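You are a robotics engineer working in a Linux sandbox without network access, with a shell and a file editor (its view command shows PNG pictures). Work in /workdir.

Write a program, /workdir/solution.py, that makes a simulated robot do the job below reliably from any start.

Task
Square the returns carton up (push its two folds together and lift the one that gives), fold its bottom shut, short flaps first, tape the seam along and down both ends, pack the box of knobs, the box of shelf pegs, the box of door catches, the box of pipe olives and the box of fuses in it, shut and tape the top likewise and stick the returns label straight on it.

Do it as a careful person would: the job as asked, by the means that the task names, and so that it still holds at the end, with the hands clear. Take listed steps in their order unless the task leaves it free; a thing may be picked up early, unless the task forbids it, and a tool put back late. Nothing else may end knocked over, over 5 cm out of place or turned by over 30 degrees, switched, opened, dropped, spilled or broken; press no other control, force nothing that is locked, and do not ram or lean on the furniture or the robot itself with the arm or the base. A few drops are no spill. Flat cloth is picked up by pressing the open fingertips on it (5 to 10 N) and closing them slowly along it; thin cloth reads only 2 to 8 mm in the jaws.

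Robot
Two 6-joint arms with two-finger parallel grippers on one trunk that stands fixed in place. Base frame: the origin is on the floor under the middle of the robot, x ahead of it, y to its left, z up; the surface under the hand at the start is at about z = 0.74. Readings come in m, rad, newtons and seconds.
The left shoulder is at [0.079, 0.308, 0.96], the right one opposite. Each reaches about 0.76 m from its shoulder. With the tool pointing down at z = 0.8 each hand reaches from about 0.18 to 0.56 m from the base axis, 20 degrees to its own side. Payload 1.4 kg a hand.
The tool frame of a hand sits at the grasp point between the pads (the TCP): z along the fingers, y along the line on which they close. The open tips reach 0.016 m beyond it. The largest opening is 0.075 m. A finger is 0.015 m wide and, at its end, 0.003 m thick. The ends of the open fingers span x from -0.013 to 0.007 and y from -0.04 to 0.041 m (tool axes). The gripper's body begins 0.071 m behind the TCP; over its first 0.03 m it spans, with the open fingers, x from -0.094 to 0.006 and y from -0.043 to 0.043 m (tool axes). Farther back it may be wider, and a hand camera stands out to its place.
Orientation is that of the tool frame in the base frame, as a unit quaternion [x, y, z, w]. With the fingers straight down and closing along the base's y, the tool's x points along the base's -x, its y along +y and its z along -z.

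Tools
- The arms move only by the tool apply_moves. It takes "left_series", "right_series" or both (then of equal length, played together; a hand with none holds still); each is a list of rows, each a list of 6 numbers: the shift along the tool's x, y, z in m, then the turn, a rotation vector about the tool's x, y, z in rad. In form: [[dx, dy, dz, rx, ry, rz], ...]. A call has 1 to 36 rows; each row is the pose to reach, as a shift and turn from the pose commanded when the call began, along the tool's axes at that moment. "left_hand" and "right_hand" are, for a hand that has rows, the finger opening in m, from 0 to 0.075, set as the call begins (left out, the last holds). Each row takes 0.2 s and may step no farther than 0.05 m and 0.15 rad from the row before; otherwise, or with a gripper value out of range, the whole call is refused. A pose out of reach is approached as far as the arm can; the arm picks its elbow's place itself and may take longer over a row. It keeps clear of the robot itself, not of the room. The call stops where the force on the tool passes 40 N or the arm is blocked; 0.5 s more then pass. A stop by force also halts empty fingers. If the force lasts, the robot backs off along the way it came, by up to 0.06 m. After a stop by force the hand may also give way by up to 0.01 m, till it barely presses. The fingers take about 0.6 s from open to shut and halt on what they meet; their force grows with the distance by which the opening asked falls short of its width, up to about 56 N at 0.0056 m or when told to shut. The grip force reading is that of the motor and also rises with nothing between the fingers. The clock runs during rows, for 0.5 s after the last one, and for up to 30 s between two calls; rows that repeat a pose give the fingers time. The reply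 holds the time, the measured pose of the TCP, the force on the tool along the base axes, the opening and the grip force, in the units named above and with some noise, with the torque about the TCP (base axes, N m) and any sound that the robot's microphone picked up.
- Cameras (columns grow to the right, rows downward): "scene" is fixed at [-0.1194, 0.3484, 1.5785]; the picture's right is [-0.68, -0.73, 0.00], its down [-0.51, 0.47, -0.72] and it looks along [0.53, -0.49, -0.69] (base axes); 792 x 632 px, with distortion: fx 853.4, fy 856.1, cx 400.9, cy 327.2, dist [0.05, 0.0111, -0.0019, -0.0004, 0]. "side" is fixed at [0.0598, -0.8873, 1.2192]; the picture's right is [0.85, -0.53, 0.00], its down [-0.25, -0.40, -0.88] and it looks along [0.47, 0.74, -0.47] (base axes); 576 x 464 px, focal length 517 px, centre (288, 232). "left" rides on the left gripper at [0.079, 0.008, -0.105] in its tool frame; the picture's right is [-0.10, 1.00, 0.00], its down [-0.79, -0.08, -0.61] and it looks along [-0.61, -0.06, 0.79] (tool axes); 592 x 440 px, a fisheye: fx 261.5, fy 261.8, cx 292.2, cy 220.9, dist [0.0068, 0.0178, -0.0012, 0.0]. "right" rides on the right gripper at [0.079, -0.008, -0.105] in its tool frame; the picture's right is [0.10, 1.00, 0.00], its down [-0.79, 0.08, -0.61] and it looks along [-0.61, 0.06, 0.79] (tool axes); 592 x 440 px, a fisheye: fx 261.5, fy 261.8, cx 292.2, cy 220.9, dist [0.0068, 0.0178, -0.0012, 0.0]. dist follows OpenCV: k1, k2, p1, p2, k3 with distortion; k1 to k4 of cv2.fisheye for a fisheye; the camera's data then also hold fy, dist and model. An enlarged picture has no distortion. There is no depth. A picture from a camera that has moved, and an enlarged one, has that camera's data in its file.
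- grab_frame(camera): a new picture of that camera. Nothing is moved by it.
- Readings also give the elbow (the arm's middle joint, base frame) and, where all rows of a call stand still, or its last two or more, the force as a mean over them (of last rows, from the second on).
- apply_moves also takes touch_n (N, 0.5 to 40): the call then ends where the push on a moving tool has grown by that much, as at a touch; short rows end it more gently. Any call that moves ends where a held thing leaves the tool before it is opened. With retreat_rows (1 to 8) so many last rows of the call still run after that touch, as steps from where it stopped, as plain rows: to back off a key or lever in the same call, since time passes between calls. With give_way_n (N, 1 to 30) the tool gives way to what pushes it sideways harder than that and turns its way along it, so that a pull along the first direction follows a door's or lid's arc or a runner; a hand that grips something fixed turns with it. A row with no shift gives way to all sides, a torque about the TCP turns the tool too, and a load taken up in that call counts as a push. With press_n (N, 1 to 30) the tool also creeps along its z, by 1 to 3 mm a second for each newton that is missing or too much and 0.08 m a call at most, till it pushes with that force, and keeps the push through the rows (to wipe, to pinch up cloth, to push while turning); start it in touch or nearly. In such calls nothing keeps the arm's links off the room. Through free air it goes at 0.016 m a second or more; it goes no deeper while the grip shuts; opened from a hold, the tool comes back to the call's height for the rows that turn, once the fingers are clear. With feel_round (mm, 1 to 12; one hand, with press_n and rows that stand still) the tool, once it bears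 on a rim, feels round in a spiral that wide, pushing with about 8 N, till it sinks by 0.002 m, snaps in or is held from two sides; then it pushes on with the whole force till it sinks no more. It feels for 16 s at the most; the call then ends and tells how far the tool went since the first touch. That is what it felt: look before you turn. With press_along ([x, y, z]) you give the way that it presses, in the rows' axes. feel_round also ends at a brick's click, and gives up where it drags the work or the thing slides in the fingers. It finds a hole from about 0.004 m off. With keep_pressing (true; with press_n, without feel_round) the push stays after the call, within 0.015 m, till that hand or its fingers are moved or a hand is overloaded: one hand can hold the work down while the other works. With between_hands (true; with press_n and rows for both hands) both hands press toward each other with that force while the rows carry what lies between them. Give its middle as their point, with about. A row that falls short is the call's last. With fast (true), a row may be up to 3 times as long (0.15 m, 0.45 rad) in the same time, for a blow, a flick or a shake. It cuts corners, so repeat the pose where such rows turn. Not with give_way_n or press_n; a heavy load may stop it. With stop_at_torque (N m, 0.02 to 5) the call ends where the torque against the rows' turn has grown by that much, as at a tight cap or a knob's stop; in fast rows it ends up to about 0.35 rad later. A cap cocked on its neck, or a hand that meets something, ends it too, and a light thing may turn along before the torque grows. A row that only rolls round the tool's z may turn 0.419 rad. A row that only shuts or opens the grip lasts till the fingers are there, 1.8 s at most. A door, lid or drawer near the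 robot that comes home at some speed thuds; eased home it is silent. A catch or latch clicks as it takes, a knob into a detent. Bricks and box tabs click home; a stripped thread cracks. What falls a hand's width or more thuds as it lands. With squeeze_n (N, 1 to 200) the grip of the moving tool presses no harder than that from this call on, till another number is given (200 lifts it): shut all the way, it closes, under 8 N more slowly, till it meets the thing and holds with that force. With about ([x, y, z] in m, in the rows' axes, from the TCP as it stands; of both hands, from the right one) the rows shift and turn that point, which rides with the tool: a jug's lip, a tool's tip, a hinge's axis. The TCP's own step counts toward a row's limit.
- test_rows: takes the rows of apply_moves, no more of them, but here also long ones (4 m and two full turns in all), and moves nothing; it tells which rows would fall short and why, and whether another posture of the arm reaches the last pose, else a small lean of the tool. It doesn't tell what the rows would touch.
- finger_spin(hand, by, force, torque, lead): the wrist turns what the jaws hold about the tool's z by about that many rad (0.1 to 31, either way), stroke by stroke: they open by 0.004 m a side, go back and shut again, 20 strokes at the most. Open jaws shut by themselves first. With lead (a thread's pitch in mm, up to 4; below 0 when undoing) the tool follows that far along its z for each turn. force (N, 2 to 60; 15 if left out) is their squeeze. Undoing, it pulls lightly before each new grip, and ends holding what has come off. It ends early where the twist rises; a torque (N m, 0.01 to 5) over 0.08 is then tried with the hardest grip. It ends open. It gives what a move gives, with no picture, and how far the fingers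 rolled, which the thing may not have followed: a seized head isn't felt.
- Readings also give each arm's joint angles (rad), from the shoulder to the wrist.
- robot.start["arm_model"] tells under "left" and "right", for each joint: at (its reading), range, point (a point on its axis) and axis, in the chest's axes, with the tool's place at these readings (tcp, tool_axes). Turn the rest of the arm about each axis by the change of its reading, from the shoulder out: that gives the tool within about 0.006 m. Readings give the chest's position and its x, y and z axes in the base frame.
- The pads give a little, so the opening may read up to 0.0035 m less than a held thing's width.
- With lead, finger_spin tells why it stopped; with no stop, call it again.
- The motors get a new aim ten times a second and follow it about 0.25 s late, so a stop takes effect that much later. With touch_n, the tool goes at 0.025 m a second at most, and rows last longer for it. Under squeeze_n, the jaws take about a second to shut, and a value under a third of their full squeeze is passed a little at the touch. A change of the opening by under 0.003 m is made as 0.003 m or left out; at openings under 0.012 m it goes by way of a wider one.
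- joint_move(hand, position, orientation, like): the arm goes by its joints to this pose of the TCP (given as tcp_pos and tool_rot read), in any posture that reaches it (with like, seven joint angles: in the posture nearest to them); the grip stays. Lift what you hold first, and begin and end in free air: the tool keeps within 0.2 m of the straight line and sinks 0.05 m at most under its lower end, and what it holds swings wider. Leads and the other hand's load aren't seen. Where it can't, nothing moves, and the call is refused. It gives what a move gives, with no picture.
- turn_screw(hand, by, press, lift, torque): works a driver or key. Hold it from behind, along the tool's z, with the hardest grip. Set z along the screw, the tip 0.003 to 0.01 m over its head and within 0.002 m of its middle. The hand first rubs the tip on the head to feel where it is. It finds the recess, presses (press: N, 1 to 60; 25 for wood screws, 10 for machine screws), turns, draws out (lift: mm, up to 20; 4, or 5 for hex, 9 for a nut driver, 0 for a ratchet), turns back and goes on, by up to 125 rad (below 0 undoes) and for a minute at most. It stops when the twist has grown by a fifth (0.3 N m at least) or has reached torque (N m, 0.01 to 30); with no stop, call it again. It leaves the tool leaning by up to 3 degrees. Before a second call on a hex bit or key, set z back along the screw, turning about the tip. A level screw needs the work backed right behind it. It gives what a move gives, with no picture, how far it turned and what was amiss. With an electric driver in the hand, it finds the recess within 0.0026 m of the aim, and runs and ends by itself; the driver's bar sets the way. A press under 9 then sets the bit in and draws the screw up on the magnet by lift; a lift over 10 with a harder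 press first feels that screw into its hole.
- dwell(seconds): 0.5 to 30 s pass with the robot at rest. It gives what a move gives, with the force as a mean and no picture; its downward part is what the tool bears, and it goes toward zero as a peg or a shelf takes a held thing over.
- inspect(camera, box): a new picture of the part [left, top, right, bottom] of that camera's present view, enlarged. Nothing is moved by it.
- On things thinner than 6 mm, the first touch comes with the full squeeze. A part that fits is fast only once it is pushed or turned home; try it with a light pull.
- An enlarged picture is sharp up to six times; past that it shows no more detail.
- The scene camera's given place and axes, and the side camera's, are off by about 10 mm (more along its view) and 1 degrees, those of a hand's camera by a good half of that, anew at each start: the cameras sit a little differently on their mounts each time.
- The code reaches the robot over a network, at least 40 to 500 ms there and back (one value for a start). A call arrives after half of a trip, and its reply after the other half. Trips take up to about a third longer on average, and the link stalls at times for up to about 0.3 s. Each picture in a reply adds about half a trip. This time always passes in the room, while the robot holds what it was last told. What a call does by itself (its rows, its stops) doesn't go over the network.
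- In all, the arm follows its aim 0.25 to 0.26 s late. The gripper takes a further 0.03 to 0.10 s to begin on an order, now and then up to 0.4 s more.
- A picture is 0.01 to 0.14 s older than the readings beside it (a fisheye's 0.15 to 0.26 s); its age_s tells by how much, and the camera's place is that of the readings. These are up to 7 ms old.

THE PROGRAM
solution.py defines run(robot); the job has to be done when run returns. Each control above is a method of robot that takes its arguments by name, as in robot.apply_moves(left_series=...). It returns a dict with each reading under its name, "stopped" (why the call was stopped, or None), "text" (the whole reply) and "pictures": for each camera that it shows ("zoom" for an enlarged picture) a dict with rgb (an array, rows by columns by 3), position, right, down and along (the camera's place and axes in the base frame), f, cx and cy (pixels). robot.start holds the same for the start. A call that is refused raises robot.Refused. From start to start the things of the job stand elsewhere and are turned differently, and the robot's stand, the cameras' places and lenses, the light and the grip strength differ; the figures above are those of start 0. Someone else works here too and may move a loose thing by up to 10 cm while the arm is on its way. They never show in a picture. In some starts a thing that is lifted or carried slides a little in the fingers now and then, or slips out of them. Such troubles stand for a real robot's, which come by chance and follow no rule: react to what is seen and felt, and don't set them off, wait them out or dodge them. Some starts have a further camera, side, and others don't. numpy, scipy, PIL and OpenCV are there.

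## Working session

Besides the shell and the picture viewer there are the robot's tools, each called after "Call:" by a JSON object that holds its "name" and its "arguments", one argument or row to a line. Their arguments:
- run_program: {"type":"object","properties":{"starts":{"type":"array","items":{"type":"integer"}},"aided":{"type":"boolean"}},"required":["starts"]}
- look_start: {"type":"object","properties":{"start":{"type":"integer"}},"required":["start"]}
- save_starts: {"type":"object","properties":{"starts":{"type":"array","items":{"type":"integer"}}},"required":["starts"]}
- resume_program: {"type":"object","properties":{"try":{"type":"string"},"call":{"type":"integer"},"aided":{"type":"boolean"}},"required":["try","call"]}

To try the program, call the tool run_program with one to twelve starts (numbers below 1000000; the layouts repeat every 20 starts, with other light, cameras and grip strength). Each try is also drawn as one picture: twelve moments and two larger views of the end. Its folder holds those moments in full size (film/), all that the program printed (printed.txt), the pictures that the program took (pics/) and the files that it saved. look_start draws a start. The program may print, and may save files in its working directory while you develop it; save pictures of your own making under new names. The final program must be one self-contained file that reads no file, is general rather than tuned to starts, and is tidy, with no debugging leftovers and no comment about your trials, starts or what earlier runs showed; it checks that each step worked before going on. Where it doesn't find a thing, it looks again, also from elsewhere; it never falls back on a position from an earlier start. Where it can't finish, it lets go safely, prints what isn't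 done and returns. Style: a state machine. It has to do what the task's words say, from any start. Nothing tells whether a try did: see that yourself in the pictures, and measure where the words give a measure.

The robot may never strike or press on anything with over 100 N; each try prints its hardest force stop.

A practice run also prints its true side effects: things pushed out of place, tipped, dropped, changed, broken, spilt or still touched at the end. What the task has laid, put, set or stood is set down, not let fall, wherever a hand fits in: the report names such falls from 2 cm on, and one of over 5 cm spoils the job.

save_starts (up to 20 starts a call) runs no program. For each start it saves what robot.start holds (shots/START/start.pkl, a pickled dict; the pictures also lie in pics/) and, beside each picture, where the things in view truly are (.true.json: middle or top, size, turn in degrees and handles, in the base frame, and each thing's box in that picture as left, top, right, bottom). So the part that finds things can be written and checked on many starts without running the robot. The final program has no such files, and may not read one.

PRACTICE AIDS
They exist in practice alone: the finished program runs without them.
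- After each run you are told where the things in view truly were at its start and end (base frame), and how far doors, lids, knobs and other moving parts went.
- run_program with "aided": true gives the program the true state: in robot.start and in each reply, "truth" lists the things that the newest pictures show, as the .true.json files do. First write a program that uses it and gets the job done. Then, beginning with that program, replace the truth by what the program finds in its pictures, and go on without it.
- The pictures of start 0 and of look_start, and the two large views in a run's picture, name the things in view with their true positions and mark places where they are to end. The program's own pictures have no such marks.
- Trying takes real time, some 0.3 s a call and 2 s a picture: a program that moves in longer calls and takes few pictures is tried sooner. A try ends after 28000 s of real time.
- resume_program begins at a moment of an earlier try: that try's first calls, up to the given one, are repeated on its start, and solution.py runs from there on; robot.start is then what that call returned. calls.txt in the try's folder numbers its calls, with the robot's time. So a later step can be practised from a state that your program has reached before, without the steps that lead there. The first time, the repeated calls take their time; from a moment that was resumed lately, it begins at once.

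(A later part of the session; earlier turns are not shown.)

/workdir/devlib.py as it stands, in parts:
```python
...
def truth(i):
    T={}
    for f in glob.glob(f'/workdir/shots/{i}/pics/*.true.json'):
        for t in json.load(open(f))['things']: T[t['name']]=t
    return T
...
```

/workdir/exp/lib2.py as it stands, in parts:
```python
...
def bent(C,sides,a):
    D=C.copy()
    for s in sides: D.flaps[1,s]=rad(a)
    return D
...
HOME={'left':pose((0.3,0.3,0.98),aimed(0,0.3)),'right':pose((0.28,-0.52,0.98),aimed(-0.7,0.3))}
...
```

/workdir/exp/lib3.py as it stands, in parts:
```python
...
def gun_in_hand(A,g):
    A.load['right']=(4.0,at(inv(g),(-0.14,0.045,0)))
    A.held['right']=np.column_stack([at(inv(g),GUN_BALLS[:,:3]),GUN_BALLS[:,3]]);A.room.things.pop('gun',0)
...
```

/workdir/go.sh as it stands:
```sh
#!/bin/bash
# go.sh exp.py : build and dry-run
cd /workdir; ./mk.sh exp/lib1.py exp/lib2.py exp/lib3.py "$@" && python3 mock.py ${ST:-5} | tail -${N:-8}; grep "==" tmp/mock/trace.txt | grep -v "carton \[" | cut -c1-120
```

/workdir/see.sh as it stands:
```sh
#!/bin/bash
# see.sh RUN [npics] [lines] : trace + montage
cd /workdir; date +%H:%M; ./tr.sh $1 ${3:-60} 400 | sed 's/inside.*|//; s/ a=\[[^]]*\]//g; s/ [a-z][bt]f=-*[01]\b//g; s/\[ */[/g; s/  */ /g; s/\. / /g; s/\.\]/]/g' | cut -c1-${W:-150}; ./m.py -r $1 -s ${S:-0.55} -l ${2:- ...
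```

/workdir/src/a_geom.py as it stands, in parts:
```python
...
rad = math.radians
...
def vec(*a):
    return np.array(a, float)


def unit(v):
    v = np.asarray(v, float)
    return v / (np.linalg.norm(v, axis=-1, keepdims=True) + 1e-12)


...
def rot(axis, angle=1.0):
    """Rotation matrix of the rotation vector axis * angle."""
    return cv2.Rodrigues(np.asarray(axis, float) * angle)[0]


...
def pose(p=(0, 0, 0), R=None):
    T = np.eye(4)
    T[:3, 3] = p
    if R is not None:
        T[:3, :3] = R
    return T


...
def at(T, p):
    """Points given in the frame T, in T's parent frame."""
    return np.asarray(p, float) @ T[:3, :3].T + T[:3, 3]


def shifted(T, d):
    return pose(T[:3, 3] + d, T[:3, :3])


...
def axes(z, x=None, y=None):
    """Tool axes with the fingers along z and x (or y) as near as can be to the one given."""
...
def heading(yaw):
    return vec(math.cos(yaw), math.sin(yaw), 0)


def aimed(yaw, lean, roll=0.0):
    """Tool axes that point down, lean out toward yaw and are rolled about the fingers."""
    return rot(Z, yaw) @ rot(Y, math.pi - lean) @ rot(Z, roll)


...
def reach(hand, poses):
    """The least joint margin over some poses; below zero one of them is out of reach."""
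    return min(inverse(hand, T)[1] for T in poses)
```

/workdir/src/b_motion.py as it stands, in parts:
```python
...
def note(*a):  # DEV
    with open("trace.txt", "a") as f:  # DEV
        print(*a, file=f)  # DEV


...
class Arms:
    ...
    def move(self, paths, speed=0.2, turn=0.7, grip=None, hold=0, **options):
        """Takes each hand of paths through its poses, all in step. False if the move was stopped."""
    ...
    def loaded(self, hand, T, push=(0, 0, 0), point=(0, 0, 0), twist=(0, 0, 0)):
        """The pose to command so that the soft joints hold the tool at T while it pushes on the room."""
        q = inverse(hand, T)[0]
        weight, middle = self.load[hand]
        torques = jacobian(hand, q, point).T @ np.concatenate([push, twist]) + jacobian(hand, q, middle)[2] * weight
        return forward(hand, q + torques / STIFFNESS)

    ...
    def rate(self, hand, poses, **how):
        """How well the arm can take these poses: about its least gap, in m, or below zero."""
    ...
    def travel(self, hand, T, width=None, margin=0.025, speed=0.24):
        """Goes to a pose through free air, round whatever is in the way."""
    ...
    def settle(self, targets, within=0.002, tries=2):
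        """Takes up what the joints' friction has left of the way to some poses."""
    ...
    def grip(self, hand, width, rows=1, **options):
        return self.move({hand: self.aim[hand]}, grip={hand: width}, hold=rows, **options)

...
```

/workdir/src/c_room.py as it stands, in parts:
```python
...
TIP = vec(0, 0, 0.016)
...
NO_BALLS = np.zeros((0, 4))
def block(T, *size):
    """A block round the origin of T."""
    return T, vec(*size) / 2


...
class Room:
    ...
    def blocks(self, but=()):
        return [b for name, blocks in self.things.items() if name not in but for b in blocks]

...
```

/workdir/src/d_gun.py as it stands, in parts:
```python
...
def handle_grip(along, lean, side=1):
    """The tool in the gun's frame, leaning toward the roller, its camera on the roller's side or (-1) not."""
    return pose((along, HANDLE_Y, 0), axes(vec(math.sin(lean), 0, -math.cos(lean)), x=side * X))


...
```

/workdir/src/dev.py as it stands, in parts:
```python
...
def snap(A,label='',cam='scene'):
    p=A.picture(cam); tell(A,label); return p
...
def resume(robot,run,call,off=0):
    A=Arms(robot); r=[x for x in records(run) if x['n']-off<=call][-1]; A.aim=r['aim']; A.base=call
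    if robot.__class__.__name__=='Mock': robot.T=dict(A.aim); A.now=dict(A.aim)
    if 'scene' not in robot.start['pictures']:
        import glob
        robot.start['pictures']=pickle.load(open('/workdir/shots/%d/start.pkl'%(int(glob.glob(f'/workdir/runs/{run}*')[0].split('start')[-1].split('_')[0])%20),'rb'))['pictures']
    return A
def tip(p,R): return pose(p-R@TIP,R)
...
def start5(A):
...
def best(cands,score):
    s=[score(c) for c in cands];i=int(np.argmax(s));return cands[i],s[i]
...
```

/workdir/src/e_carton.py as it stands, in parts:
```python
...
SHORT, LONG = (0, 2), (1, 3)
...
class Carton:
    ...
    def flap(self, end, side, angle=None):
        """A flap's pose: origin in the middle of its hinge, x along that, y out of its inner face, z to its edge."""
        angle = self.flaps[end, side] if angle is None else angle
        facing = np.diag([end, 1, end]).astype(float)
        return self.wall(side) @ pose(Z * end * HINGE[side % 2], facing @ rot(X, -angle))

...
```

```bash
cd /workdir && cat exp/lib1.py exp/lib2.py exp/lib3.py
```

```text
def square(A,o,yaw):
    u=heading(yaw); v=np.cross(Z,u)
    def lean(k,out,x): return axes(u*math.sin(rad(k))+v*out-Z*math.cos(rad(k)),x=x)
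    def poses(a,F,shift=0,down=None,off=0):
        D=o+(0.12+shift)*u+Z*0.0036; Af=D-0.24*u
        C=D+0.17*(u*math.cos(rad(a))+Z*math.sin(rad(a)))
        R=lean(np.interp(a,[2,20,45,90,120],[-2,-2,10,32,38]),0.1,-v)
        d=unit(Af-C) if down is None else -u*math.cos(rad(down))-Z*math.sin(rad(down))
        deep=np.interp(a,[2,14,45,100],[0.006,0.012,0.02,0.028]);p=C-R[:,1]*(0.003+0.2*deep+off)+R[:,2]*deep
        L=tip(Af-(0.004+off)*u+Z*np.interp(a,[45,70],[0.003,0.012]),lean(np.interp(a,[14,100],[25,45]),0.2,-v))
        return A.loaded('left',L,-d@u*F*u-Z*np.interp(a,[30,60],[3,0]),TIP),A.loaded('right',tip(p,R),d*F,TIP)
    def go(P,**k): return A.move({'left':[p[0] for p in P],'right':[p[1] for p in P]},**k)
    L,R=poses(2,0,off=0.014)
    A.travel('left',shifted(L,0.035*Z),0);A.travel('right',shifted(R,0.03*Z),0)
    go([(L,shifted(R,-0.008*Z))],speed=0.05)
    go([poses(2,3)],speed=0.05);go([poses(2,16)],speed=0.06,turn=0.3)
    def Fa(a): return min(16,0.5/(0.1*math.sin(rad(min(a,65)))))
    def sh(a): return np.interp(a,[70,105],[0,0.03])
    def dn(a): return None if a<60 else a/2.4+np.interp(a,[60,105],[0,25])
    last=2
    for a in (45,105):
        go([poses(b,Fa(b),sh(b),dn(b)) for b in np.linspace(last,a,24)[1:]],speed=0.05);last=a
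        snap(A,f'arc {a}','side')
    A.move({'left':[shifted(A.now['left'],-0.02*u+0.02*Z),shifted(A.now['left'],-0.13*u+0.13*Z)]},speed=0.1)
    A.move({'right':[poses(b,6,0.03,75)[1] for b in range(105,138,4)]},speed=0.05,hold=20)
    snap(A,'overbent','side')
    A.move({'right':[poses(b,np.interp(b,[90,136],[0,6]),0.03,75)[1] for b in range(137,86,-4)]},speed=0.05)
    A.move({'right':shifted(A.aim['right'],0.04*Z+0.03*u)},speed=0.05)
    snap(A,'free','side'); A.robot.dwell(seconds=2); snap(A,'later','scene')
def true_frame(A):
    c=A.truth['returns carton'];u=heading(rad(c['yaw']));w=A.truth.get('returns carton left wall') or A.truth['returns carton right wall'];a=rad(w['now'])
    return pose(vec(*c['centre'])+0.085*(u*math.cos(a)+Z*math.sin(a)),rot(Z,rad(c['yaw'])))
def arc(C,side,angles,way=1,r=0.06,along=0.0):
    return [at(C.flap(1,side,rad(a)),(along,-0.004*way,r)) for a in angles]
def bent(C,sides,a):
    D=C.copy()
    for s in sides: D.flaps[1,s]=rad(a)
    return D
def fingers_for(A,h,C,side,sides,angles,way,**k):
    P=arc(C,side,angles,way,**k);scenes=[bent(C,sides,way*max(0,way*a+8)).blocks() for a in angles]
    push=way*C.wall(side)[:3,1];out=[]
    for c in [(rad(y),rad(l),rad(r)) for y in range(-180,180,20) for l in range(10,61,10) for r in range(-180,180,30)]:
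        R=aimed(*c);r=[];T=[tip(p,R) for p in P]
        if reach(h,T+[T[0]@pose((0,0,-0.05)),shifted(T[0],-0.025*push)@pose((0,0,-0.05))])<0.06: continue
        for i,p in enumerate(P):
            A.room.things['carton']=scenes[i];r.append(A.rate(h,[T[i]],touching=('carton',),other=None,width=0))
        out.append((min(r),0.004*min(R[:,2]@push,0.5),c,balls_of(h,np.array([inverse(h,t)[0] for t in T]),0)))
    A.room.things['carton']=C.blocks()
    return sorted(out,key=lambda o:-min(o[0],0.015)-o[1])[:150]
def fold_pair(A,C,sides,angles=(0,45,90,120),way=1,**k):
    L,R=(fingers_for(A,h,C,sides[h],sides.values(),angles,way,**k.get(h,{})) for h in HANDS)
    (l,r),s=best([(l,r) for l in L[::2] for r in R[::2]],lambda c:min(0.015,c[0][0],c[1][0],off_balls(*c[0][3],*c[1][3]).min()-0.01)+c[0][1]+c[1][1])
    note('==',np.degrees(l[2]).round(),np.degrees(r[2]).round(),l[0],r[0],s)
    R={'left':aimed(*l[2]),'right':aimed(*r[2])}
    def go(a,b,F=1.5,speed=0.06,**o):
        S=np.linspace(a,b,2+int(abs(b-a)/5))
        return A.move({h:[A.loaded(h,tip(p,R[h]),way*F*C.flap(1,sides[h],rad(s))[:3,1],TIP) for s,p in zip(S,arc(C,sides[h],S,way,**k.get(h,{})))] for h in HANDS},speed=speed,**o)
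    def start(a):
        T={h:tip(arc(C,sides[h],[a],way,**k.get(h,{}))[0],R[h]) for h in HANDS}
        for h in ('right','left'): A.travel(h,T[h]@pose((0,0,-0.05)),0)
        A.move(T,speed=0.1)
    def angle():
        r=np.mean([k.get(h,{}).get('r',0.06) for h in HANDS])
        P=np.mean([at(inv(C.flap(1,sides[h],0))@A.now[h],TIP) for h in HANDS],0)
        return deg(math.atan2(P[1],P[2])+math.atan(0.004/r)),math.hypot(P[1],P[2])
    def push(to,F=5,step=15):
        a=last=angle()[0]
        for i in range(14):
            b=min(to,a+step)
            go(max(a,min(last,b)),b,F,speed=0.08);a,r=angle();last=b
            note(f'   push to {b:.0f} F={F:.1f} -> {a:.0f} r={r:.3f}')
            if a>to-4: break
            F=np.clip(F+0.7*14*rad(b-a),0,12)
        return F
    return start,go,push
def pinch_pose(C,side,a,g,k,along=0.0,back=0.0,end=1):
    z=vec(math.sin(g),0,-math.cos(g))
    return C.flap(end,side,rad(a))@pose(vec(along,0,FLAP[side%2]-0.012)-back*z,axes(z,y=k*Y))
def plan_bend(A,C,side,angles,hands=HANDS,other=True):
    half=(WIDTH,LENGTH)[side%2]/2-0.02
    def sc(c):
        h,g,k,al=c;r=[]
        T=[pinch_pose(C,side,a,g,k,al) for a in angles];B=[pinch_pose(C,side,a,g,k,al,0.05) for a in (angles[0],0.6*angles[-1])]
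        if reach(h,T+B)<0.12: return reach(h,T+B)-1
        for a,t in zip(angles,T):
            b=bent(C,[side],a).blocks();A.room.things['flap']=[b.pop(3*side+1)]
            A.room.things['carton']=b;r.append(A.rate(h,[t],width=0.02,other=other,gripping=('flap',)))
        return min(min(r),0.02)-0.002*abs(g)-0.03*abs(al)
    c,s=best([(h,rad(g),k,al) for h in hands for g in range(-90,91,10) for k in(1,-1) for al in (0,-half/2,half/2,-np.sign(g)*half)],sc)
    note('== bend',side,c[0],round(deg(c[1])),c[2:],round(s,3));A.room.things['carton']=C.blocks();A.room.things.pop('flap',0)
    return c
def bend(A,C,side,angles,c,down=4,M=0.3,cam='side',rest=0):
    h,g,k,al=c;a0=deg(C.flaps[1,side])
    A.travel(h,pinch_pose(C,side,a0,g,k,al,0.045),0.05)
    A.move({h:pinch_pose(C,side,a0,g,k,al)},speed=0.08)
    A.grip(h,0,3,squeeze_n=40)
    last=a0
    for a in angles:
        way=np.sign(a-last);axis=-C.flap(1,side)[:3,0]
        A.move({h:[A.loaded(h,pinch_pose(C,side,b,g,k,al),-Z*down,twist=axis*way*M) for b in np.linspace(last,a,2+int(abs(a-last)/5))[1:]]},speed=0.05,turn=0.45);snap(A,f'bent {a}',cam);last=a
    A.move({h:pinch_pose(C,side,rest,g,k,al)},grip={h:0.06},speed=0.05)
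    A.move({h:pinch_pose(C,side,rest,g,k,al,0.05)},speed=0.1);snap(A,'let go',cam)
    C.flaps[1,side]=rad(rest);A.room.things['carton']=C.blocks()
HOME={'left':pose((0.3,0.3,0.98),aimed(0,0.3)),'right':pose((0.28,-0.52,0.98),aimed(-0.7,0.3))}
def retrue(A,C):
    if A.robot.__class__.__name__!='Mock':
        D=true_carton(A);C.T,C.corner=D.T,D.corner
    A.room.things['carton']=C.blocks()
def corners_of(C):
    return np.array([at(T,h*(i,j,k)) for T,h in C.blocks() for i in(-1,1) for j in (-1,1) for k in (-1,1)])
def stand_up(A,C,to,yaw,cam='side',lo=28,hi=70):
    far=-corners_of(C.copy(np.eye(4)))[:,2].min()
    E=vec(0,-0.087,-far);yaw0=yaw_of(C.T[:3,0]);E0=at(C.T,E);E0[2]=TABLE
    E1=vec(*to,TABLE)-0.087*heading(yaw+math.pi/2)
    def K(t):
        s=np.interp(t,[lo,hi],[0,1]);R=rot(Z,yaw0+s*wrap(yaw-yaw0))@rot(X,rad(90-t))
        return pose(E0+s*(E1-E0)-R@E+Z*np.interp(s,[0,0.2,0.8,1],[0,0.015,0.015,0]),R)
    def H(c,t,back=0):
        R=pinch_pose(C.copy(K(np.clip(t,lo,hi))),1,0,*c[1:])[:3,:3]
        return pose(pinch_pose(C.copy(K(t)),1,0,*c[1:])[:3,3]-back*R[:,2],R)
    checks=[(0,0.05),(0,0),(lo,0),((lo+hi)/2,0),(hi,0),(90,0),(90,0.04)]
    def sc(c):
        T=[H(c,*k) for k in checks];r=[]
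        if reach(c[0],T)<0.08: return reach(c[0],T)-1
        for k,t in zip(checks,T):
            b=C.copy(K(k[0])).blocks();del b[4];A.room.things['carton']=b;r.append(A.rate(c[0],[t],other=None,width=0.04))
        return min(min(r),0.02)-0.004*abs(c[1])-0.05*abs(c[3])
    c,s=best([(h,rad(g),k,al) for h in HANDS for g in range(-60,61,10) for k in (1,-1) for al in(0,-0.03,0.03)],sc);note('== stand',c[0],deg(c[1]),c[2:],s)
    h=c[0];A.room.things['carton']=C.blocks()
    A.travel(h,H(c,0,0.05),0.06)
    A.move({h:H(c,0)},speed=0.08)
    A.move({h:H(c,3)},grip={h:0.022},speed=0.03)
    A.move({h:[H(c,t) for t in np.linspace(3,lo,6)]},grip={h:0},squeeze_n=10,speed=0.06);snap(A,'lifted',cam)
    A.grip(h,0,2,squeeze_n=40)
    A.load[h]=(1.1,at(inv(H(c,lo)),K(lo)[:3,3]))
    A.move({h:[A.loaded(h,H(c,t)) for t in np.linspace(lo,hi,11)[1:-1]]},speed=0.1,turn=0.5);snap(A,'over',cam)
    A.load[h]=(0,vec(0,0,0))
    A.move({h:H(c,hi)},speed=0.04);snap(A,'down',cam)
    A.move({h:[H(c,t) for t in np.linspace(hi,90,6)]},grip={h:0.024},speed=0.06);snap(A,'laid',cam)
    A.move({h:H(c,90,0.04)},grip={h:0.06},speed=0.06);snap(A,'stood',cam)
    C.T=K(90);A.room.things['carton']=C.blocks();return h
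def take_gun(A,G0,g):
    T=G0@g
    A.travel('right',shifted(T,0.07*Z),OPEN);A.move({'right':T},speed=0.1);A.settle({'right':T})
    A.grip('right',0,4,squeeze_n=200)
    A.load['right']=(4.0,at(inv(g),(-0.14,0.045,0)))
    A.held['right']=np.column_stack([at(inv(g),GUN_BALLS[:,:3]),GUN_BALLS[:,3]]);A.room.things.pop('gun',0)
    A.move({'right':A.loaded('right',shifted(T,0.06*Z))},speed=0.1)
TOP=0.0505+0.0036
def seam(C,s,off=0):
    """roller centre and outward normal at path length s; 0 = start edge"""
    e=LENGTH/2+BOARD/2;q=0.02
    if s<0: a,p=0,vec(e,0,TOP+s)
    elif s<q: a,p=s/q*90,vec(e,0,TOP)
    elif s<q+2*e: a,p=90,vec(e-(s-q),0,TOP)
    elif s<2*q+2*e: a,p=90+(s-q-2*e)/q*90,vec(-e,0,TOP)
    else: a,p=180,vec(-e,0,TOP-(s-2*q-2*e))
    n=vec(math.cos(rad(a)),0,math.sin(rad(a)))
    return at(C.T,p+n*(ROLLER+off)),C.T[:3,:3]@n
END=0.04+LENGTH+BOARD
def hold_pose(C,x,lean,roll,h=0,y=0,k=1):
    R=C.T[:3,:3]@axes(vec(math.sin(lean),0,-math.cos(lean)),y=k*Y)
    return tip(at(C.T,(x,y,TOP+h)),R)
def gun_in_hand(A,g):
    A.load['right']=(4.0,at(inv(g),(-0.14,0.045,0)))
    A.held['right']=np.column_stack([at(inv(g),GUN_BALLS[:,:3]),GUN_BALLS[:,3]]);A.room.things.pop('gun',0)
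def plan_hold(A,C,others,F=14,xs=(-0.06,-0.03,0,0.03,0.06),y=0.07):
    O=balls_of('right',np.array([inverse('right',T)[0] for T in others]),0.02,A.held['right'])
    def sc(c):
        T=tip(at(C.T,(c[0],y,TOP)),aimed(*c[1:]));U=shifted(T,0.04*Z)
        if reach('left',[T,U])<0.08: return -1
        Ld=A.loaded('left',T,-F*Z,TIP)
        if reach('left',[Ld])<0.03 or gap(Ld,T)[0]>0.095: return -1
        P=balls_of('left',inverse('left',T)[0],0)
        return min(0.03,A.rate('left',[T],touching=('carton',),other=None,width=0),off_balls(np.repeat(P[0],len(others),0),P[1],O[0],O[1]).min() if 0 else min(off_balls(P[0],P[1],o[None],O[1])[0] for o in O[0]))-0.05*gap(Ld,T)[0]+0.05*c[0]
    c,s=best([(x,rad(a),rad(l),rad(r)) for x in xs for a in range(-160,1,20) for l in range(10,51,10) for r in range(-180,180,30)],sc)
    note('== side hold',c[0],np.degrees(c[1:]).round(),s)
    return tip(at(C.T,(c[0],y,TOP)),aimed(*c[1:]))
```

```bash
cd /workdir && for e in e17 e21 e22 e24 e26; do echo "#### $e"; cat exp/$e.py; done; cat mk.sh mock.py tr.sh m.py devlib.py; ls shots/5 shots/5/pics
```

```text
#### e17
def run(robot):
    A=resume(robot,'017',18); start5(A)
    C=Carton(pose((0.431,-0.187,0.827),rot(Z,rad(-89))@rot(X,rad(90))),rad(86))
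    A.room.things['carton']=C.blocks()
    A.travel('right',HOME['right'])
    h=stand_up(A,C,(0.42,-0.2),rad(-60));retrue(A,C)
    A.travel(h,HOME[h])
    c=plan_bend(A,C,0,(0,25,45));bend(A,C,0,(12,25,45),c,rest=30);retrue(A,C)
    c=plan_bend(A,C,2,(0,25,45));bend(A,C,2,(45,),c,rest=30);retrue(A,C)
    A.travel(c[0],HOME[c[0]]);snap(A,'end','scene')
#### e21
def run(robot):
    A=resume(robot,'025',79); start5(A);A.resync('right')
    C=Carton(pose((0.395,-0.197,0.876),rot(Z,rad(-52))),rad(85));C=bent(C,SHORT,20)
    A.room.things['carton']=C.blocks()
    start,go,push=fold_pair(A,C,{'right':0,'left':2},(10,45,90,130),left=dict(r=0.065),right=dict(r=0.065))
    go(50,140,4,speed=0.1);go(140,146,7);robot.dwell(seconds=1.5);snap(A,f'146','side')
    go(140,50,0,speed=0.1);snap(A,'back','scene')
    C=Carton(pose((0.391,-0.190,0.876),rot(Z,rad(-52))),rad(88));retrue(A,C);C=bent(C,SHORT,88)
    A.room.things['carton']=C.blocks()
    A.travel('right',HOME['right']);A.travel('left',HOME['left'])
    for s in (1,3):
        c=plan_bend(A,C,s,(0,35,68));bend(A,C,s,(30,70),c,rest=42,down=5,M=0.45);retrue(A,C);A.travel(c[0],HOME[c[0]])
    start,go,push=fold_pair(A,C,{'right':3,'left':1},(25,45,65,90),left=dict(r=0.068),right=dict(r=0.068))
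    start(25)
    go(25,65,4);snap(A,'55','side')
    go(65,90,5);snap(A,'90','side')
    go(90,90,8);snap(A,'90 hard','side');robot.dwell(seconds=2)
    go(90,30,0);snap(A,'back','side');robot.dwell(seconds=1);snap(A,'later','scene')
#### e22
def run(robot):
    A=resume(robot,'029',124); G0=start5(A)
    C=Carton(pose((0.401,-0.185,0.876),rot(Z,rad(-52))),rad(88));C=bent(bent(C,SHORT,90),LONG,52)
    A.room.things['carton']=C.blocks()
    A.travel('left',HOME['left'])
    g=shifted(handle_grip(-0.19,rad(22)),-0.002*Z);RP=inv(g)[:3,3];d=-C.T[:3,0]
    take_gun(A,G0,g);snap(A,'gun','right');note(A.truth.get('red tape gun'))
    x0=-0.03
    c,s=best([(rad(l),k) for l in range(10,41,5) for k in(1,-1)],lambda c:min(A.rate('left',[hold_pose(C,x0,c[0],0,h,k=c[1])],width=OPEN,gripping=('carton',),other=None) for h in(0,0.07)))
    note('== hold',c,s)
    def L(h=0,F=0): return A.loaded('left',hold_pose(C,x0,c[0],0,h,k=c[1]),-F*Z,TIP)
    A.travel('left',L(0.07),OPEN)
    A.move({'left':[L(0.045,2),L(0.02,10),L(0,18)]},speed=0.05);snap(A,'held','side')
    C=bent(C,LONG,90);A.room.things['carton']=C.blocks()
    def G(s,t,F=0,off=0):
        p,n=seam(C,s,off);return A.loaded('right',gun_at_work(p,d,rad(t))@g,-F*n,RP)
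    for s,t in((-0.055,120),(-0.055,110),(-0.055,100),(0,100),(0.02,95),(0.05,90)):
        T=gun_at_work(seam(C,s)[0],d,rad(t))@g
        note('==',s,t,round(inverse('right',T)[1],2),round(A.rate('right',[T],touching=('carton',)),3))
    def show(l,s):
        zoom_at(A,'side',seam(C,s)[0],0.25,l);note('roller',(at(inv(C.T)@A.now['right'],RP)*1000).round(),A.truth.get('red tape gun')); 
    T=gun_at_work(seam(C,-0.06,0.03)[0],d,rad(110))@g
    A.travel('right',T);A.settle({'right':T});show('before',-0.03)
    A.move({'right':G(-0.06,110,5)},speed=0.05,hold=4);show('pressed',-0.03)
    A.move({'right':G(-0.02,110,5)},speed=0.04);show('up',-0.03)
    A.move({'right':G(0.0,110,4)},speed=0.04);show('up',-0.03)
    A.move({'right':[G(0.01,105,5),G(0.02,100,6),G(0.05,95,6)]},speed=0.04);show('over',0);snap(A,'along','scene')
#### e24
def run(robot):
    A=resume(robot,'034',150); G0=start5(A)
    C=Carton(pose((0.407,-0.181,0.876),rot(Z,rad(-52))),rad(88));C=bent(bent(C,SHORT,90),LONG,90)
    A.room.things['carton']=C.blocks()
    g=shifted(handle_grip(-0.19,rad(22)),-0.002*Z);RP=inv(g)[:3,3];d=-C.T[:3,0];gun_in_hand(A,g)
    def L(h=0,F=0): return A.loaded('left',hold_pose(C,-0.03,rad(35),0,h),-F*Z,TIP)
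    def N(x,z,t): return gun_at_work(at(C.T,(x,0,z)),d,rad(t))@g
    def P(x,z,t,Fx=0,Fz=0): return A.loaded('right',N(x,z,t),d*Fx-Z*Fz,RP)
    def where(): p=at(inv(C.T)@A.now['right'],RP);note('roller',(p*1000).round());return p
    def show(l,x,cam='side',s=0.2):
        zoom_at(A,cam,at(C.T,(x,0,0.05)),s,l);where()
    for z in (0.062,0.066,0.07,0.074):
        A.move({'right':P(0.124,z,100,3)},speed=0.03)
        if where()[0]<0.117: break
    show('edge',0.12)
    A.move({'right':P(0.105,0.06,95,2,4)},speed=0.03);show('on',0.12)
    A.move({'right':P(0.075,0.06,85,2,8)},speed=0.03);show('on',0.1)
    H=plan_hold(A,C,[N(*k) for k in((0.07,0.06,85),(0.0,0.06,55),(-0.12,0.06,35),(-0.135,0,30),(-0.135,0,70))])
    A.move({'left':[L(0,0),L(0.05)]},speed=0.1);show('left off',0.1)
    A.travel('left',shifted(H,0.035*Z),0,margin=0.012);A.move({'left':[H,A.loaded('left',H,-14*Z,TIP)]},speed=0.08)
    A.move({'right':[P(0.03,0.06,70,2,7),P(-0.02,0.06,55,2,7)]},speed=0.05);show('mid',0.02,s=0.3)
    A.move({'right':[P(-0.06,0.06,45,2,6),P(-0.105,0.06,35,2,6)]},speed=0.05);show('end',-0.08,'scene',0.3)
#### e26
def run(robot):
    A=resume(robot,'038',171); G0=start5(A)
    C=Carton(pose((0.407,-0.183,0.876),rot(Z,rad(-52))),rad(88));C=bent(bent(C,SHORT,90),LONG,90)
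    A.room.things['carton']=C.blocks()
    g=shifted(handle_grip(-0.19,rad(22)),-0.002*Z);RP=inv(g)[:3,3];d=-C.T[:3,0];gun_in_hand(A,g)
    def N(x,z,t,y=0.009): return gun_at_work(at(C.T,(x,y,z)),d,rad(t))@g
    def P(x,z,t,Fx=0,Fz=0): return A.loaded('right',N(x,z,t),d*Fx-Z*Fz,RP)
    def where(): p=at(inv(C.T)@A.now['right'],RP);note('roller',(p*1000).round());return p
    def show(l):
        snap(A,l,'left');where()
    def cut(): return 'snap' in str(A.reply.get('heard',''))or'cut' in str(A.reply.get('heard',''))
    x=where()[0]
    A.move({'right':P(x,-0.003,25,-5)},speed=0.03);x=where()[0]
    for t,z,F in ((45,0,4),(55,0,5),(65,0,6),(75,0,6),(75,-0.008,9)):
        A.move({'right':P(x,z,t,-F)},speed=0.05,turn=0.4);x=where()[0]
        if t>60: show('tilt')
        if cut(): return show('cut')
    A.move({'right':[P(x,0,75),P(-0.18,0,60),P(-0.19,0.06,60)]},speed=0.05);show('off')
    for z in (0.08,0.1,0.12,0.15):
        A.move({'right':P(-0.19,z,60)},speed=0.05);where()
        if cut(): return show('cut')
#!/bin/bash
# usage: mk.sh exp.py   -> solution.py = library + dev helpers + experiment
cd /workdir; cat src/[a-y]_*.py src/dev.py "$@" > solution.py && python3 -m py_compile solution.py
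"""Kinematic stand-in for dry runs: python3 mock.py START [run call]"""
import sys,copy,importlib.util,numpy as np
from devlib import *
spec=importlib.util.spec_from_file_location('sol','/workdir/solution.py');S=importlib.util.module_from_spec(spec);spec.loader.exec_module(S)
class Refused(Exception): pass
class Mock:
    Refused=Refused
    def __init__(s,i):
        s.start=start(i);s.start['truth']=list(truth(i).values());s._n=0;s.t=0
        s.T={h:S.pose(s.start[h+'_tcp_pos'],S.Rotation.from_quat(s.start[h+'_tool_rot']).as_matrix()) for h in S.HANDS}
        s.w={h:0.075 for h in S.HANDS};s.log=[];s.worst=9
    def reply(s,**k):
        r={'stopped':None,'text':'','time_s':s.t,'pictures':{},'truth':s.start['truth']}
        for h in S.HANDS:
            q=S.inverse(h,s.T[h])[0];g=S.SIDE[h]
            r.update({h+'_tcp_pos':s.T[h][:3,3].tolist(),h+'_tool_rot':S.Rotation.from_matrix(s.T[h][:3,:3]).as_quat().tolist(),h+'_force':[0,0,0],h+'_ft_torque':[0,0,0],h+'_gripper_width':s.w[h],h+'_gripper_force':0,h+'_joint angles':[g*q[0],q[1],0,q[2],q[3],g*q[4]+np.pi/2,g*q[5]]})
        r.update(k);return r
    def apply_moves(s,**k):
        s._n+=1;T0=dict(s.T);n=max(len(k.get(h+'_series',[])) for h in S.HANDS);assert 0<n<=36
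        for h in S.HANDS:
            if h+'_hand' in k: s.w[h]=k[h+'_hand'];assert 0<=s.w[h]<=0.075
        bad={}
        for i in range(n):
            for h in S.HANDS:
                if h+'_series' not in k: continue
                r=k[h+'_series'][i];T=T0[h]@S.pose(r[:3],S.rot(np.array(r[3:])))
                d,a=S.gap(T,s.T[h]);f=3 if k.get('fast') else 1;assert d<=0.05*f and a<=0.15*f,(d,a)
                q,m=S.inverse(h,T)
                if m<0.03 and (h not in bad or m<bad[h][0]): bad[h]=(round(m,2),i,q.round(2))
                s.T[h]=T
            s.log.append((s._n,dict(s.T),dict(s.w)))
        if bad: print('!!!!!! REACH call',s._n,bad)
        s.t+=0.2*n+0.7
        return s.reply()
    def joint_move(s,hand,position,orientation,like=None):
        s._n+=1;s.t+=1;s.T[hand]=S.pose(position,S.Rotation.from_quat(orientation).as_matrix());return s.reply()
    def dwell(s,seconds): s._n+=1;s.t+=seconds;return s.reply()
    def grab_frame(s,camera): s._n+=1;return s.reply(pictures={camera:s.start['pictures'][camera]})
    def inspect(s,camera,box): s._n+=1;return s.reply(pictures={'zoom':s.start['pictures'][camera]})
if __name__=='__main__':
    import os;os.makedirs('/workdir/tmp/mock',exist_ok=True);os.chdir('/workdir/tmp/mock');os.system('rm -f trace.txt log.pkl')
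    m=Mock(int(sys.argv[1]));S.run(m);print('sim time',m.t,'calls',m._n)
#!/bin/bash
# tr.sh [run] [tail lines] : dev trace of a run
d=$(ls -dt /workdir/runs/${1}* | head -1); tail -n ${2:-40} $d/trace.txt | cut -c1-${3:-210}
#!/usr/bin/env python3
# m.py [-r run] [-s scale] [-c cols] picnumbers... -> tmp/a.png
import sys,glob,argparse
sys.path.insert(0,'/workdir')
from tools_montage import *
ap=argparse.ArgumentParser();ap.add_argument('-r',default=None);ap.add_argument('-s',type=float,default=0.6);ap.add_argument('-c',type=int,default=3);ap.add_argument('-o',default='a');ap.add_argument('-k',default='');ap.add_argument('-l',type=int,default=0);ap.add_argument('n',nargs='*')
a=ap.parse_args()
run=sorted(glob.glob(f'/workdir/runs/{a.r or ""}*'))[-1]
fs=sorted(glob.glob(run+'/pics/*.png'),key=lambda f:int(f.split('/')[-1].split('_')[0]))
if a.n: fs=[f for n in a.n for f in fs if int(f.split('/')[-1].split('_')[0])==int(n)]
else: fs=[f for f in fs if not f.split('/')[-1].startswith('000')]
fs=[f for f in fs if a.k in f.split('/')[-1]]
if a.l: fs=fs[-a.l:]
montage(fs,f'/workdir/tmp/{a.o}.png',a.c,a.s,[f.split('/')[-1][:-4] for f in fs]);print(run,len(fs))
import numpy as np, cv2, pickle, json, glob, os
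from tools_montage import montage
def load_pic(path):
    c=json.load(open(path[:-4]+'.json')); c={k:(np.array(v) if isinstance(v,list) else v) for k,v in c.items()}
    c['rgb']=cv2.imread(path)[:,:,::-1].copy(); return c
def start(i): return pickle.load(open(f'/workdir/shots/{i}/start.pkl','rb'))
def truth(i):
    T={}
    for f in glob.glob(f'/workdir/shots/{i}/pics/*.true.json'):
        for t in json.load(open(f))['things']: T[t['name']]=t
    return T
def project(c,P):
    P=np.asarray(P,float); d=P-c['position']
    x=d@c['right'];y=d@c['down'];z=d@c['along']
    m=c.get('model');k=c.get('dist')
    if m=='fisheye':
        r=np.hypot(x,y)+1e-12;t=np.arctan2(r,z);t2=t*t
        td=t*(1+t2*(k[0]+t2*(k[1]+t2*(k[2]+t2*k[3]))));a=x/r*td;b=y/r*td
    else:
        z=np.maximum(z,1e-3);a=x/z;b=y/z
        if m=='radial':
            r2=a*a+b*b;s=1+r2*(k[0]+r2*(k[1]+r2*k[4]))
            a,b=a*s+2*k[2]*a*b+k[3]*(r2+2*a*a),b*s+k[2]*(r2+2*b*b)+2*k[3]*a*b
    return np.stack([c['cx']+c['f']*a,c['cy']+c.get('fy',c['f'])*b],-1)
def ortho(c,z,x0,x1,y0,y1,res=0.001):
    xs=np.arange(x1,x0,-res);ys=np.arange(y1,y0,-res)
    X,Y=np.meshgrid(xs,ys,indexing='ij')
    uv=project(c,np.stack([X,Y,np.full_like(X,z)],-1)).astype(np.float32)
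    return cv2.remap(c['rgb'],uv[...,0],uv[...,1],cv2.INTER_CUBIC)
def grid(im,x1,y1,res,step=0.1):
    im=im.copy();h,w=im.shape[:2]
    for k in range(-200,200):
        v=k*step;r=int(round((x1-v)/res));cc=int(round((y1-v)/res))
        if 0<=r<h: im[r,::3]=(0,255,255);cv2.putText(im,f'{v:.2f}',(0,r),0,0.35,(0,255,255))
        if 0<=cc<w: im[::3,cc]=(0,255,255);cv2.putText(im,f'{v:.2f}',(cc,10),0,0.35,(0,255,255))
    return im
shots/5:
pics
start.pkl

shots/5/pics:
000_left.json
000_left.png
000_left.true.json
000_right.json
000_right.png
000_right.true.json
000_scene.json
000_scene.png
000_scene.true.json
000_side.json
000_side.png
000_side.true.json
```

View /workdir/start0/pics/000_scene.png

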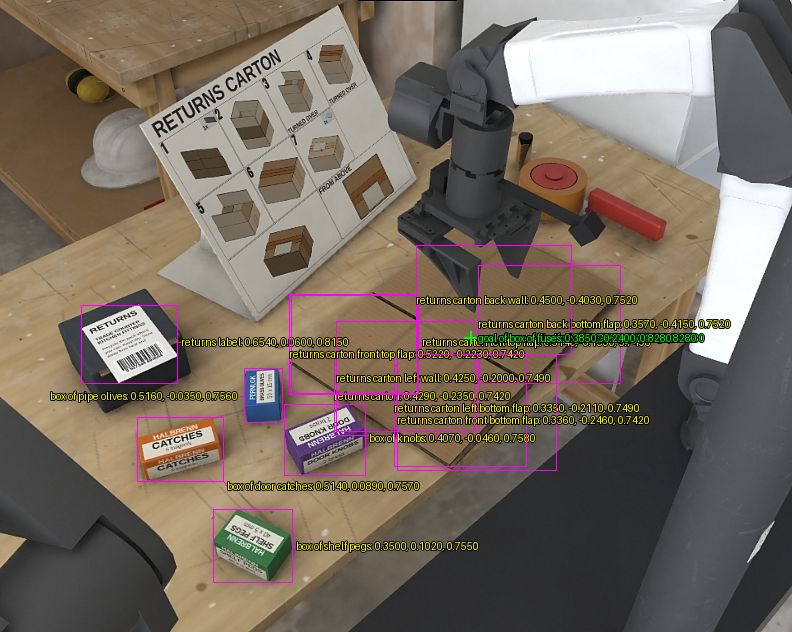

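```bash
cd /workdir
cat > exp/lib4.py <<'E'
def lay_gun(A,G,g):
    T=G@g
    A.travel('right',shifted(T,0.05*Z),margin=0.015)
    A.move({'right':A.loaded('right',shifted(T,0.012*Z))},speed=0.08);A.load['right']=(0,vec(0,0,0))
    A.move({'right':shifted(T,-0.002*Z)},speed=0.04);A.grip('right',0.06,3);A.held['right']=NO_BALLS
    A.move({'right':shifted(T,0.08*Z)},speed=0.12)
    A.room.things['gun']=[block(G@pose((-0.14,0.05,0)),0.31,0.125,0.058)]
def squeeze_plan(A,C,paths,F):
    """paths: list of (centre, axis) of the squeeze line"""
    R={}
    for h,s in (('left',-1),('right',1)):
        def sc(c):
            Rr=aimed(*c);T=[tip(p+s*a*0.122,Rr) for p,a in paths]
            O=[shifted(T[0],s*paths[0][1]*0.025),shifted(T[-1],s*paths[-1][1]*0.025)]
            if reach(h,T+O)<0.1: return -1
            if reach(h,[A.loaded(h,t,-s*a*F,TIP) for t,(p,a) in zip(T,paths)])<0.05: return -1
            r=[]
            for t,(p,a) in zip(T,paths):
                A.room.things['carton']=[block(pose(p,axes(Z,x=a)),0.2436,0.3,0.3)]
                r.append(A.rate(h,[t],touching=('carton',),other=None,width=0))
            return min(min(r),0.012)+0.01*(-s*Rr[:,2]@paths[0][1])
        c,v=best([(rad(y),rad(l),rad(r)) for y in range(-180,180,15) for l in range(20,81,10) for r in range(-180,180,30)],sc)
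        note('== squeeze',h,np.degrees(c).round(),v);R[h]=aimed(*c)
    A.room.things['carton']=C.blocks()
    def at_(p,a,F=0,off=0): return {h:A.loaded(h,tip(p+s*a*(0.122+off),R[h]),-s*a*F+Z*(0.55 if F>2 else 0),TIP) for h,s in (('left',-1),('right',1))}
    return at_
E
sed -i 's#exp/lib3.py#exp/lib3.py exp/lib4.py#' go.sh
cat > exp/e27.py <<'E'
def run(robot):
    A=resume(robot,'039',174); G0=start5(A)
    C=Carton(pose((0.414,-0.185,0.876),rot(Z,rad(-48))),rad(90));C=bent(bent(C,SHORT,90),LONG,90)
    A.room.things['carton']=C.blocks()
    g=shifted(handle_grip(-0.19,rad(22)),-0.002*Z);d=-C.T[:3,0];gun_in_hand(A,g)
    A.move({'right':[shifted(A.now['right'],0.025*d),shifted(A.now['right'],0.03*d+0.07*Z)]},speed=0.08)
    A.move({'left':[A.now['left'],shifted(A.now['left'],0.06*Z)]},speed=0.1)
    A.travel('left',HOME['left']);snap(A,'taped','scene')
    lay_gun(A,G0,g);snap(A,'gun down','right');note(A.truth.get('red tape gun'))
    a=C.T[:3,0];p=at(C.T,(0,0.055,-0.02))
    a1=heading(rad(-60));p1=p+0.085*Z-0.05*C.T[:3,1];p2=p1-0.06*Z
    S=squeeze_plan(A,C,[(p,a),(p1,a1),(p2,a1)],6)
    for h,T in S(p,a,0,0.025).items(): A.travel(h,T,0)
    A.settle(S(p,a,0,0.025));snap(A,'beside','side')
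    A.move(S(p,a),speed=0.05);A.move(S(p,a,6),speed=0.05);snap(A,'squeezed','side')
    for s in (0.3,0.6,1):
        A.move(S(p+(p1-p)*s,unit(a+(a1-a)*s),6),speed=0.05);snap(A,f'lift {s}','side')
    A.move(S(p2,a1,6),speed=0.05);snap(A,'down','side')
    A.move(S(p2,a1,0,0.02),speed=0.05);snap(A,'free','scene')
E
./go.sh exp/e27.py
```

```text
sim time 40.90000000000001 calls 28
== squeeze left [-45.  70. -90.] 0.02138404804707738
== squeeze right [75. 70. 30.] 0.01711793282195579
```

Call:
{"name": "resume_program", "arguments": {
  "try": "039_start5",
  "call": 174,
  "aided": true
}}

```text
start 5: the program ran to its end; ended at 389 s after 29 calls; force stops 0; side effects: rt carton back is still touched; picture: runs/040_start5/film.png
truly, at the start (base frame, m): returns carton middle [0.425, -0.195, 0.742], turned -90.0 degrees; box of knobs middle [0.269, 0.078, 0.758], turned -95.0 degrees; returns carton inside top [0.38, -0.195, 0.828], turned -90.0 degrees; box of shelf pegs middle [0.381, 0.075, 0.755], turned -163.0 degrees; box of door catches middle [0.388, 0.18, 0.757], turned 10.0 degrees; box of pipe olives middle [0.635, -0.014, 0.756], turned 130.0 degrees; box of fuses middle [0.55, -0.007, 0.754], turned 2.0 degrees; returns label middle [0.53, 0.105, 0.815], turned -90.0 degrees; returns carton left bottom flap middle [0.335, -0.16, 0.749], turned to 0.0 degrees (shut 90.0, open 0.0); returns carton front bottom flap middle [0.331, -0.195, 0.742], turned to 0.0 degrees (shut 90.0, open 0.0); returns carton left wall middle [0.425, -0.16, 0.749], turned to 2.0 degrees (shut 90.0, open 0.0); returns carton back bottom flap middle [0.331, -0.365, 0.752], turned to 0.0 degrees (shut 90.0, open 0.0); returns carton right bottom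 flap middle [0.335, -0.4, 0.745], turned to -0.0 degrees (shut 90.0, open 0.0); returns carton back wall middle [0.425, -0.365, 0.752], turned to 178.0 degrees (shut 90.0, open 0.0); returns carton left top flap middle [0.515, -0.16, 0.749], turned to 0.0 degrees (shut 90.0, open 0.0); returns carton front top flap middle [0.519, -0.195, 0.742], turned to 0.0 degrees (shut 90.0, open 0.0)
truly, at the end (base frame, m): returns carton middle [0.375, -0.17, 0.744], turned -71.0 degrees; box of knobs middle [0.269, 0.078, 0.758], turned -95.0 degrees; returns carton inside top [0.333, -0.183, 0.831], turned -71.0 degrees; box of door catches middle [0.388, 0.18, 0.757], turned 10.0 degrees; box of pipe olives middle [0.635, -0.014, 0.756], turned 130.0 degrees; box of fuses middle [0.55, -0.007, 0.754], turned 2.0 degrees; returns label middle [0.53, 0.105, 0.815], turned -90.0 degrees; returns carton right top flap middle [0.501, -0.258, 0.833], turned to -1.4 degrees (shut 90.0, open 0.0); returns carton left wall middle [0.336, -0.056, 0.829], turned to 88.2 degrees (shut 90.0, open 0.0); returns carton right wall middle [0.415, -0.286, 0.833], turned to 88.2 degrees (shut 90.0, open 0.0); returns carton back wall middle [0.376, -0.172, 0.918], turned to 91.8 degrees (shut 90.0, open 0.0); returns carton left bottom flap middle [0.306, -0.112, 0.828], turned to 90.0 degrees (shut 90.0, open 0.0); returns carton left top flap middle [0.421, -0.026, 0.829], turned to 0.1 degrees (shut 90.0, open 0.0); returns carton back bottom flap middle [0.328, -0.189, 0.874], turned to 90.2 degrees (shut 90.0, open 0.0); returns carton back top flap middle [0.464, -0.141, 0.917], turned to 0.7 degrees (shut 90.0, open 0.0); returns carton right bottom flap middle [0.363, -0.259, 0.833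], turned to 98.0 degrees (shut 90.0, open 0.0)
truly, parts that move: returns carton left bottom flap turns from 90 (shut) to 0 (open) degrees: 0 at the start, 0 to 90 on the way, 90 at the end; returns carton front bottom flap turns from 90 (shut) to 0 (open) degrees: 0 at the start, 0 to 90.2 on the way, 90.2 at the end; returns carton left wall turns from 90 (shut) to 0 (open) degrees: 2 at the start, 2 to 88.2 on the way, 88.2 at the end; returns carton back bottom flap turns from 90 (shut) to 0 (open) degrees: 0 at the start, 0 to 90.3 on the way, 90.2 at the end; returns carton right bottom flap turns from 90 (shut) to 0 (open) degrees: -0 at the start, -0 to 100 on the way, 98 at the end; returns carton back wall turns from 90 (shut) to 0 (open) degrees: 178 at the start, 91.8 to 178 on the way, 91.8 at the end; returns carton left top flap turns from 90 (shut) to 0 (open) degrees: 0 at the start, 0 to 0.1 on the way, 0.1 at the end; returns carton front top flap turns from 90 (shut) to 0 (open) degrees: 0 at the start, 0 to 0.7 on the way, 0.7 at the end
```

```bash
cd /workdir && S=0.55 ./see.sh 040 10 45
```

```text
13:52
 [175] t=341.0 r p=[0.252 0.025 1.092] e=[-4 1 -26] F=[1 -2 -6] w=21.8
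 [176] t=343.4 l p=[0.427 -0.082 1.01 ] e=[-2 -1 6] F=[-6 2 -1] w=0.0
 [177] t=346.2 l p=[0.301 0.296 0.981] e=[1 -4 1] F=[2 -1 2] w=0.0
== taped [178] carton [0.348, -0.245, 0.876] yaw -48.0 tilt 90 lbf=90 lw=88 bbf=90 fbf=90 bw=92 rbf=100
 [179] t=351.7 r p=[0.556 -0.478 1.117] e=[-7 -2 -36] F=[-3 2 -6] w=21.8
 [180] t=355.1 r p=[0.406 -0.648 0.824] e=[-11 -1 -15] F=[0 -1 -4] w=21.8
 [181] t=356.4 r p=[0.406 -0.647 0.788] e=[-12 1 -13] F=[0 0 -3] w=21.8
 [182] t=358.1 r p=[0.405 -0.648 0.772] e=[1 -7 7] F=[-1 -0 0] w=21.8
 [183] t=359.7 r p=[0.405 -0.647 0.772] e=[1 -6 7] F=[-0 -0 1] w=60.1
 [184] t=361.3 r p=[0.402 -0.639 0.838] e=[-3 2 -9] F=[-1 0 -2] w=60.1
== gun down [185] carton [0.348, -0.245, 0.876] yaw -48.0 tilt 90 rw=88 rbf=100 lw=88 fbf=90
{'name': 'red tape gun', 'centre': [0.443, -0.608, 0.769], 'size': [0.307, 0.125, 0.058], 'yaw': 12.0, 'tilt': 0, 'foot_top_z': [0.74, 0.798], 'handle
== squeeze left [-45 70 -90] 0.02138404804707738
== squeeze right [75 70 30] 0.01711793282195579
 [186] t=367.3 l p=[0.35 -0.028 0.866] e=[4 1 4] F=[1 -0 1] w=0.0
 [187] t=371.9 r p=[0.513 -0.372 0.864] e=[-1 -3 1] F=[-3 2 -0] w=0.0
 [188] t=374.0 r p=[0.55 -0.275 0.864] e=[1 -3 2] F=[-3 2 0] w=0.0
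 [189] t=375.2 l p=[0.345 -0.028 0.861] e=[2 0 3] F=[-0 0 1] w=0.0 r p=[0.55 -0.272 0.862] e=[1 -3 3] F=[-2 1 -0] w=0.0
== beside [190] carton [0.348, -0.245, 0.876] yaw -48.0 tilt 90 rw=88 lw=88 rbf=100 lbf=90 bw=92 bbf=90
 [191] t=376.8 l p=[0.363 -0.045 0.866] e=[-0 2 4] F=[-2 2 0] w=0.0 r p=[0.535 -0.257 0.856] e=[2 -3 -5] F=[3 -3 0] w=0.0
 [192] t=378.4 l p=[0.363 -0.045 0.865] e=[-13 9 -24] F=[-5 6 2] w=0.0 r p=[0.532 -0.254 0.856] e=[19 -23 -10] F=[5 -6 -0] w=0.0
== squeezed [193] carton [0.345, -0.243, 0.876] yaw -47.0 tilt 90 rw=88 lw=88 rbf=100 lbf=90 bw=92 bbf=90
 [194] t=380.3 l p=[0.354 -0.054 0.885] e=[-14 7 -30] F=[-4 5 -2] w=0.0 r p=[0.518 -0.268 0.877] e=[20 -20 -15] F=[5 -6 -1] w=0.0
== lift 0.3 [195] carton [0.329, -0.252, 0.876] yaw -49.0 tilt 82 rw=88 lw=88 rbf=100 lbf=90 bw=92 bbf=90
 [196] t=382.2 l p=[0.346 -0.058 0.907] e=[-14 8 -33] F=[-4 4 -1] w=0.0 r p=[0.5 -0.281 0.906] e=[17 -18 -14] F=[5 -4 -1] w=0.0
== lift 0.6 [197] carton [0.312, -0.254, 0.872] yaw -52.0 tilt 70 rw=88 lw=88 rbf=100 lbf=90 bw=92 bbf=90
 [198] t=384.3 l p=[0.346 -0.071 0.954] e=[-5 5 -19] F=[-0 1 -0] w=0.0 r p=[0.467 -0.291 0.942] e=[5 -8 -12] F=[1 -1 -0] w=0.0
== lift 1 [199] carton [0.373, -0.171, 0.742] yaw -71.0 tilt 0 bw=92 lw=88 rw=88 lbf=90 bbf=90
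 [200] t=386.8 l p=[0.356 -0.08 0.937] e=[3 -3 22] F=[-2 3 5] w=0.0 r p=[0.467 -0.283 0.917] e=[6 -0 24] F=[1 -2 6] w=0.0
== down [201] carton [0.373, -0.171, 0.743] yaw -70.0 tilt 2 bw=92 lw=88 rw=88 lbf=90 bbf=90
 [202] t=388.9 l p=[0.346 -0.063 0.932] e=[10 -15 46] F=[1 -2 4] w=0.0 r p=[0.481 -0.315 0.891] e=[-4 4 5] F=[0 1 0] w=0.0
== free [203] carton [0.375, -0.17, 0.744] yaw -71.0 tilt 1 lw=88 rw=88 bw=92 lbf=90 bbf=90 rbf=98
```

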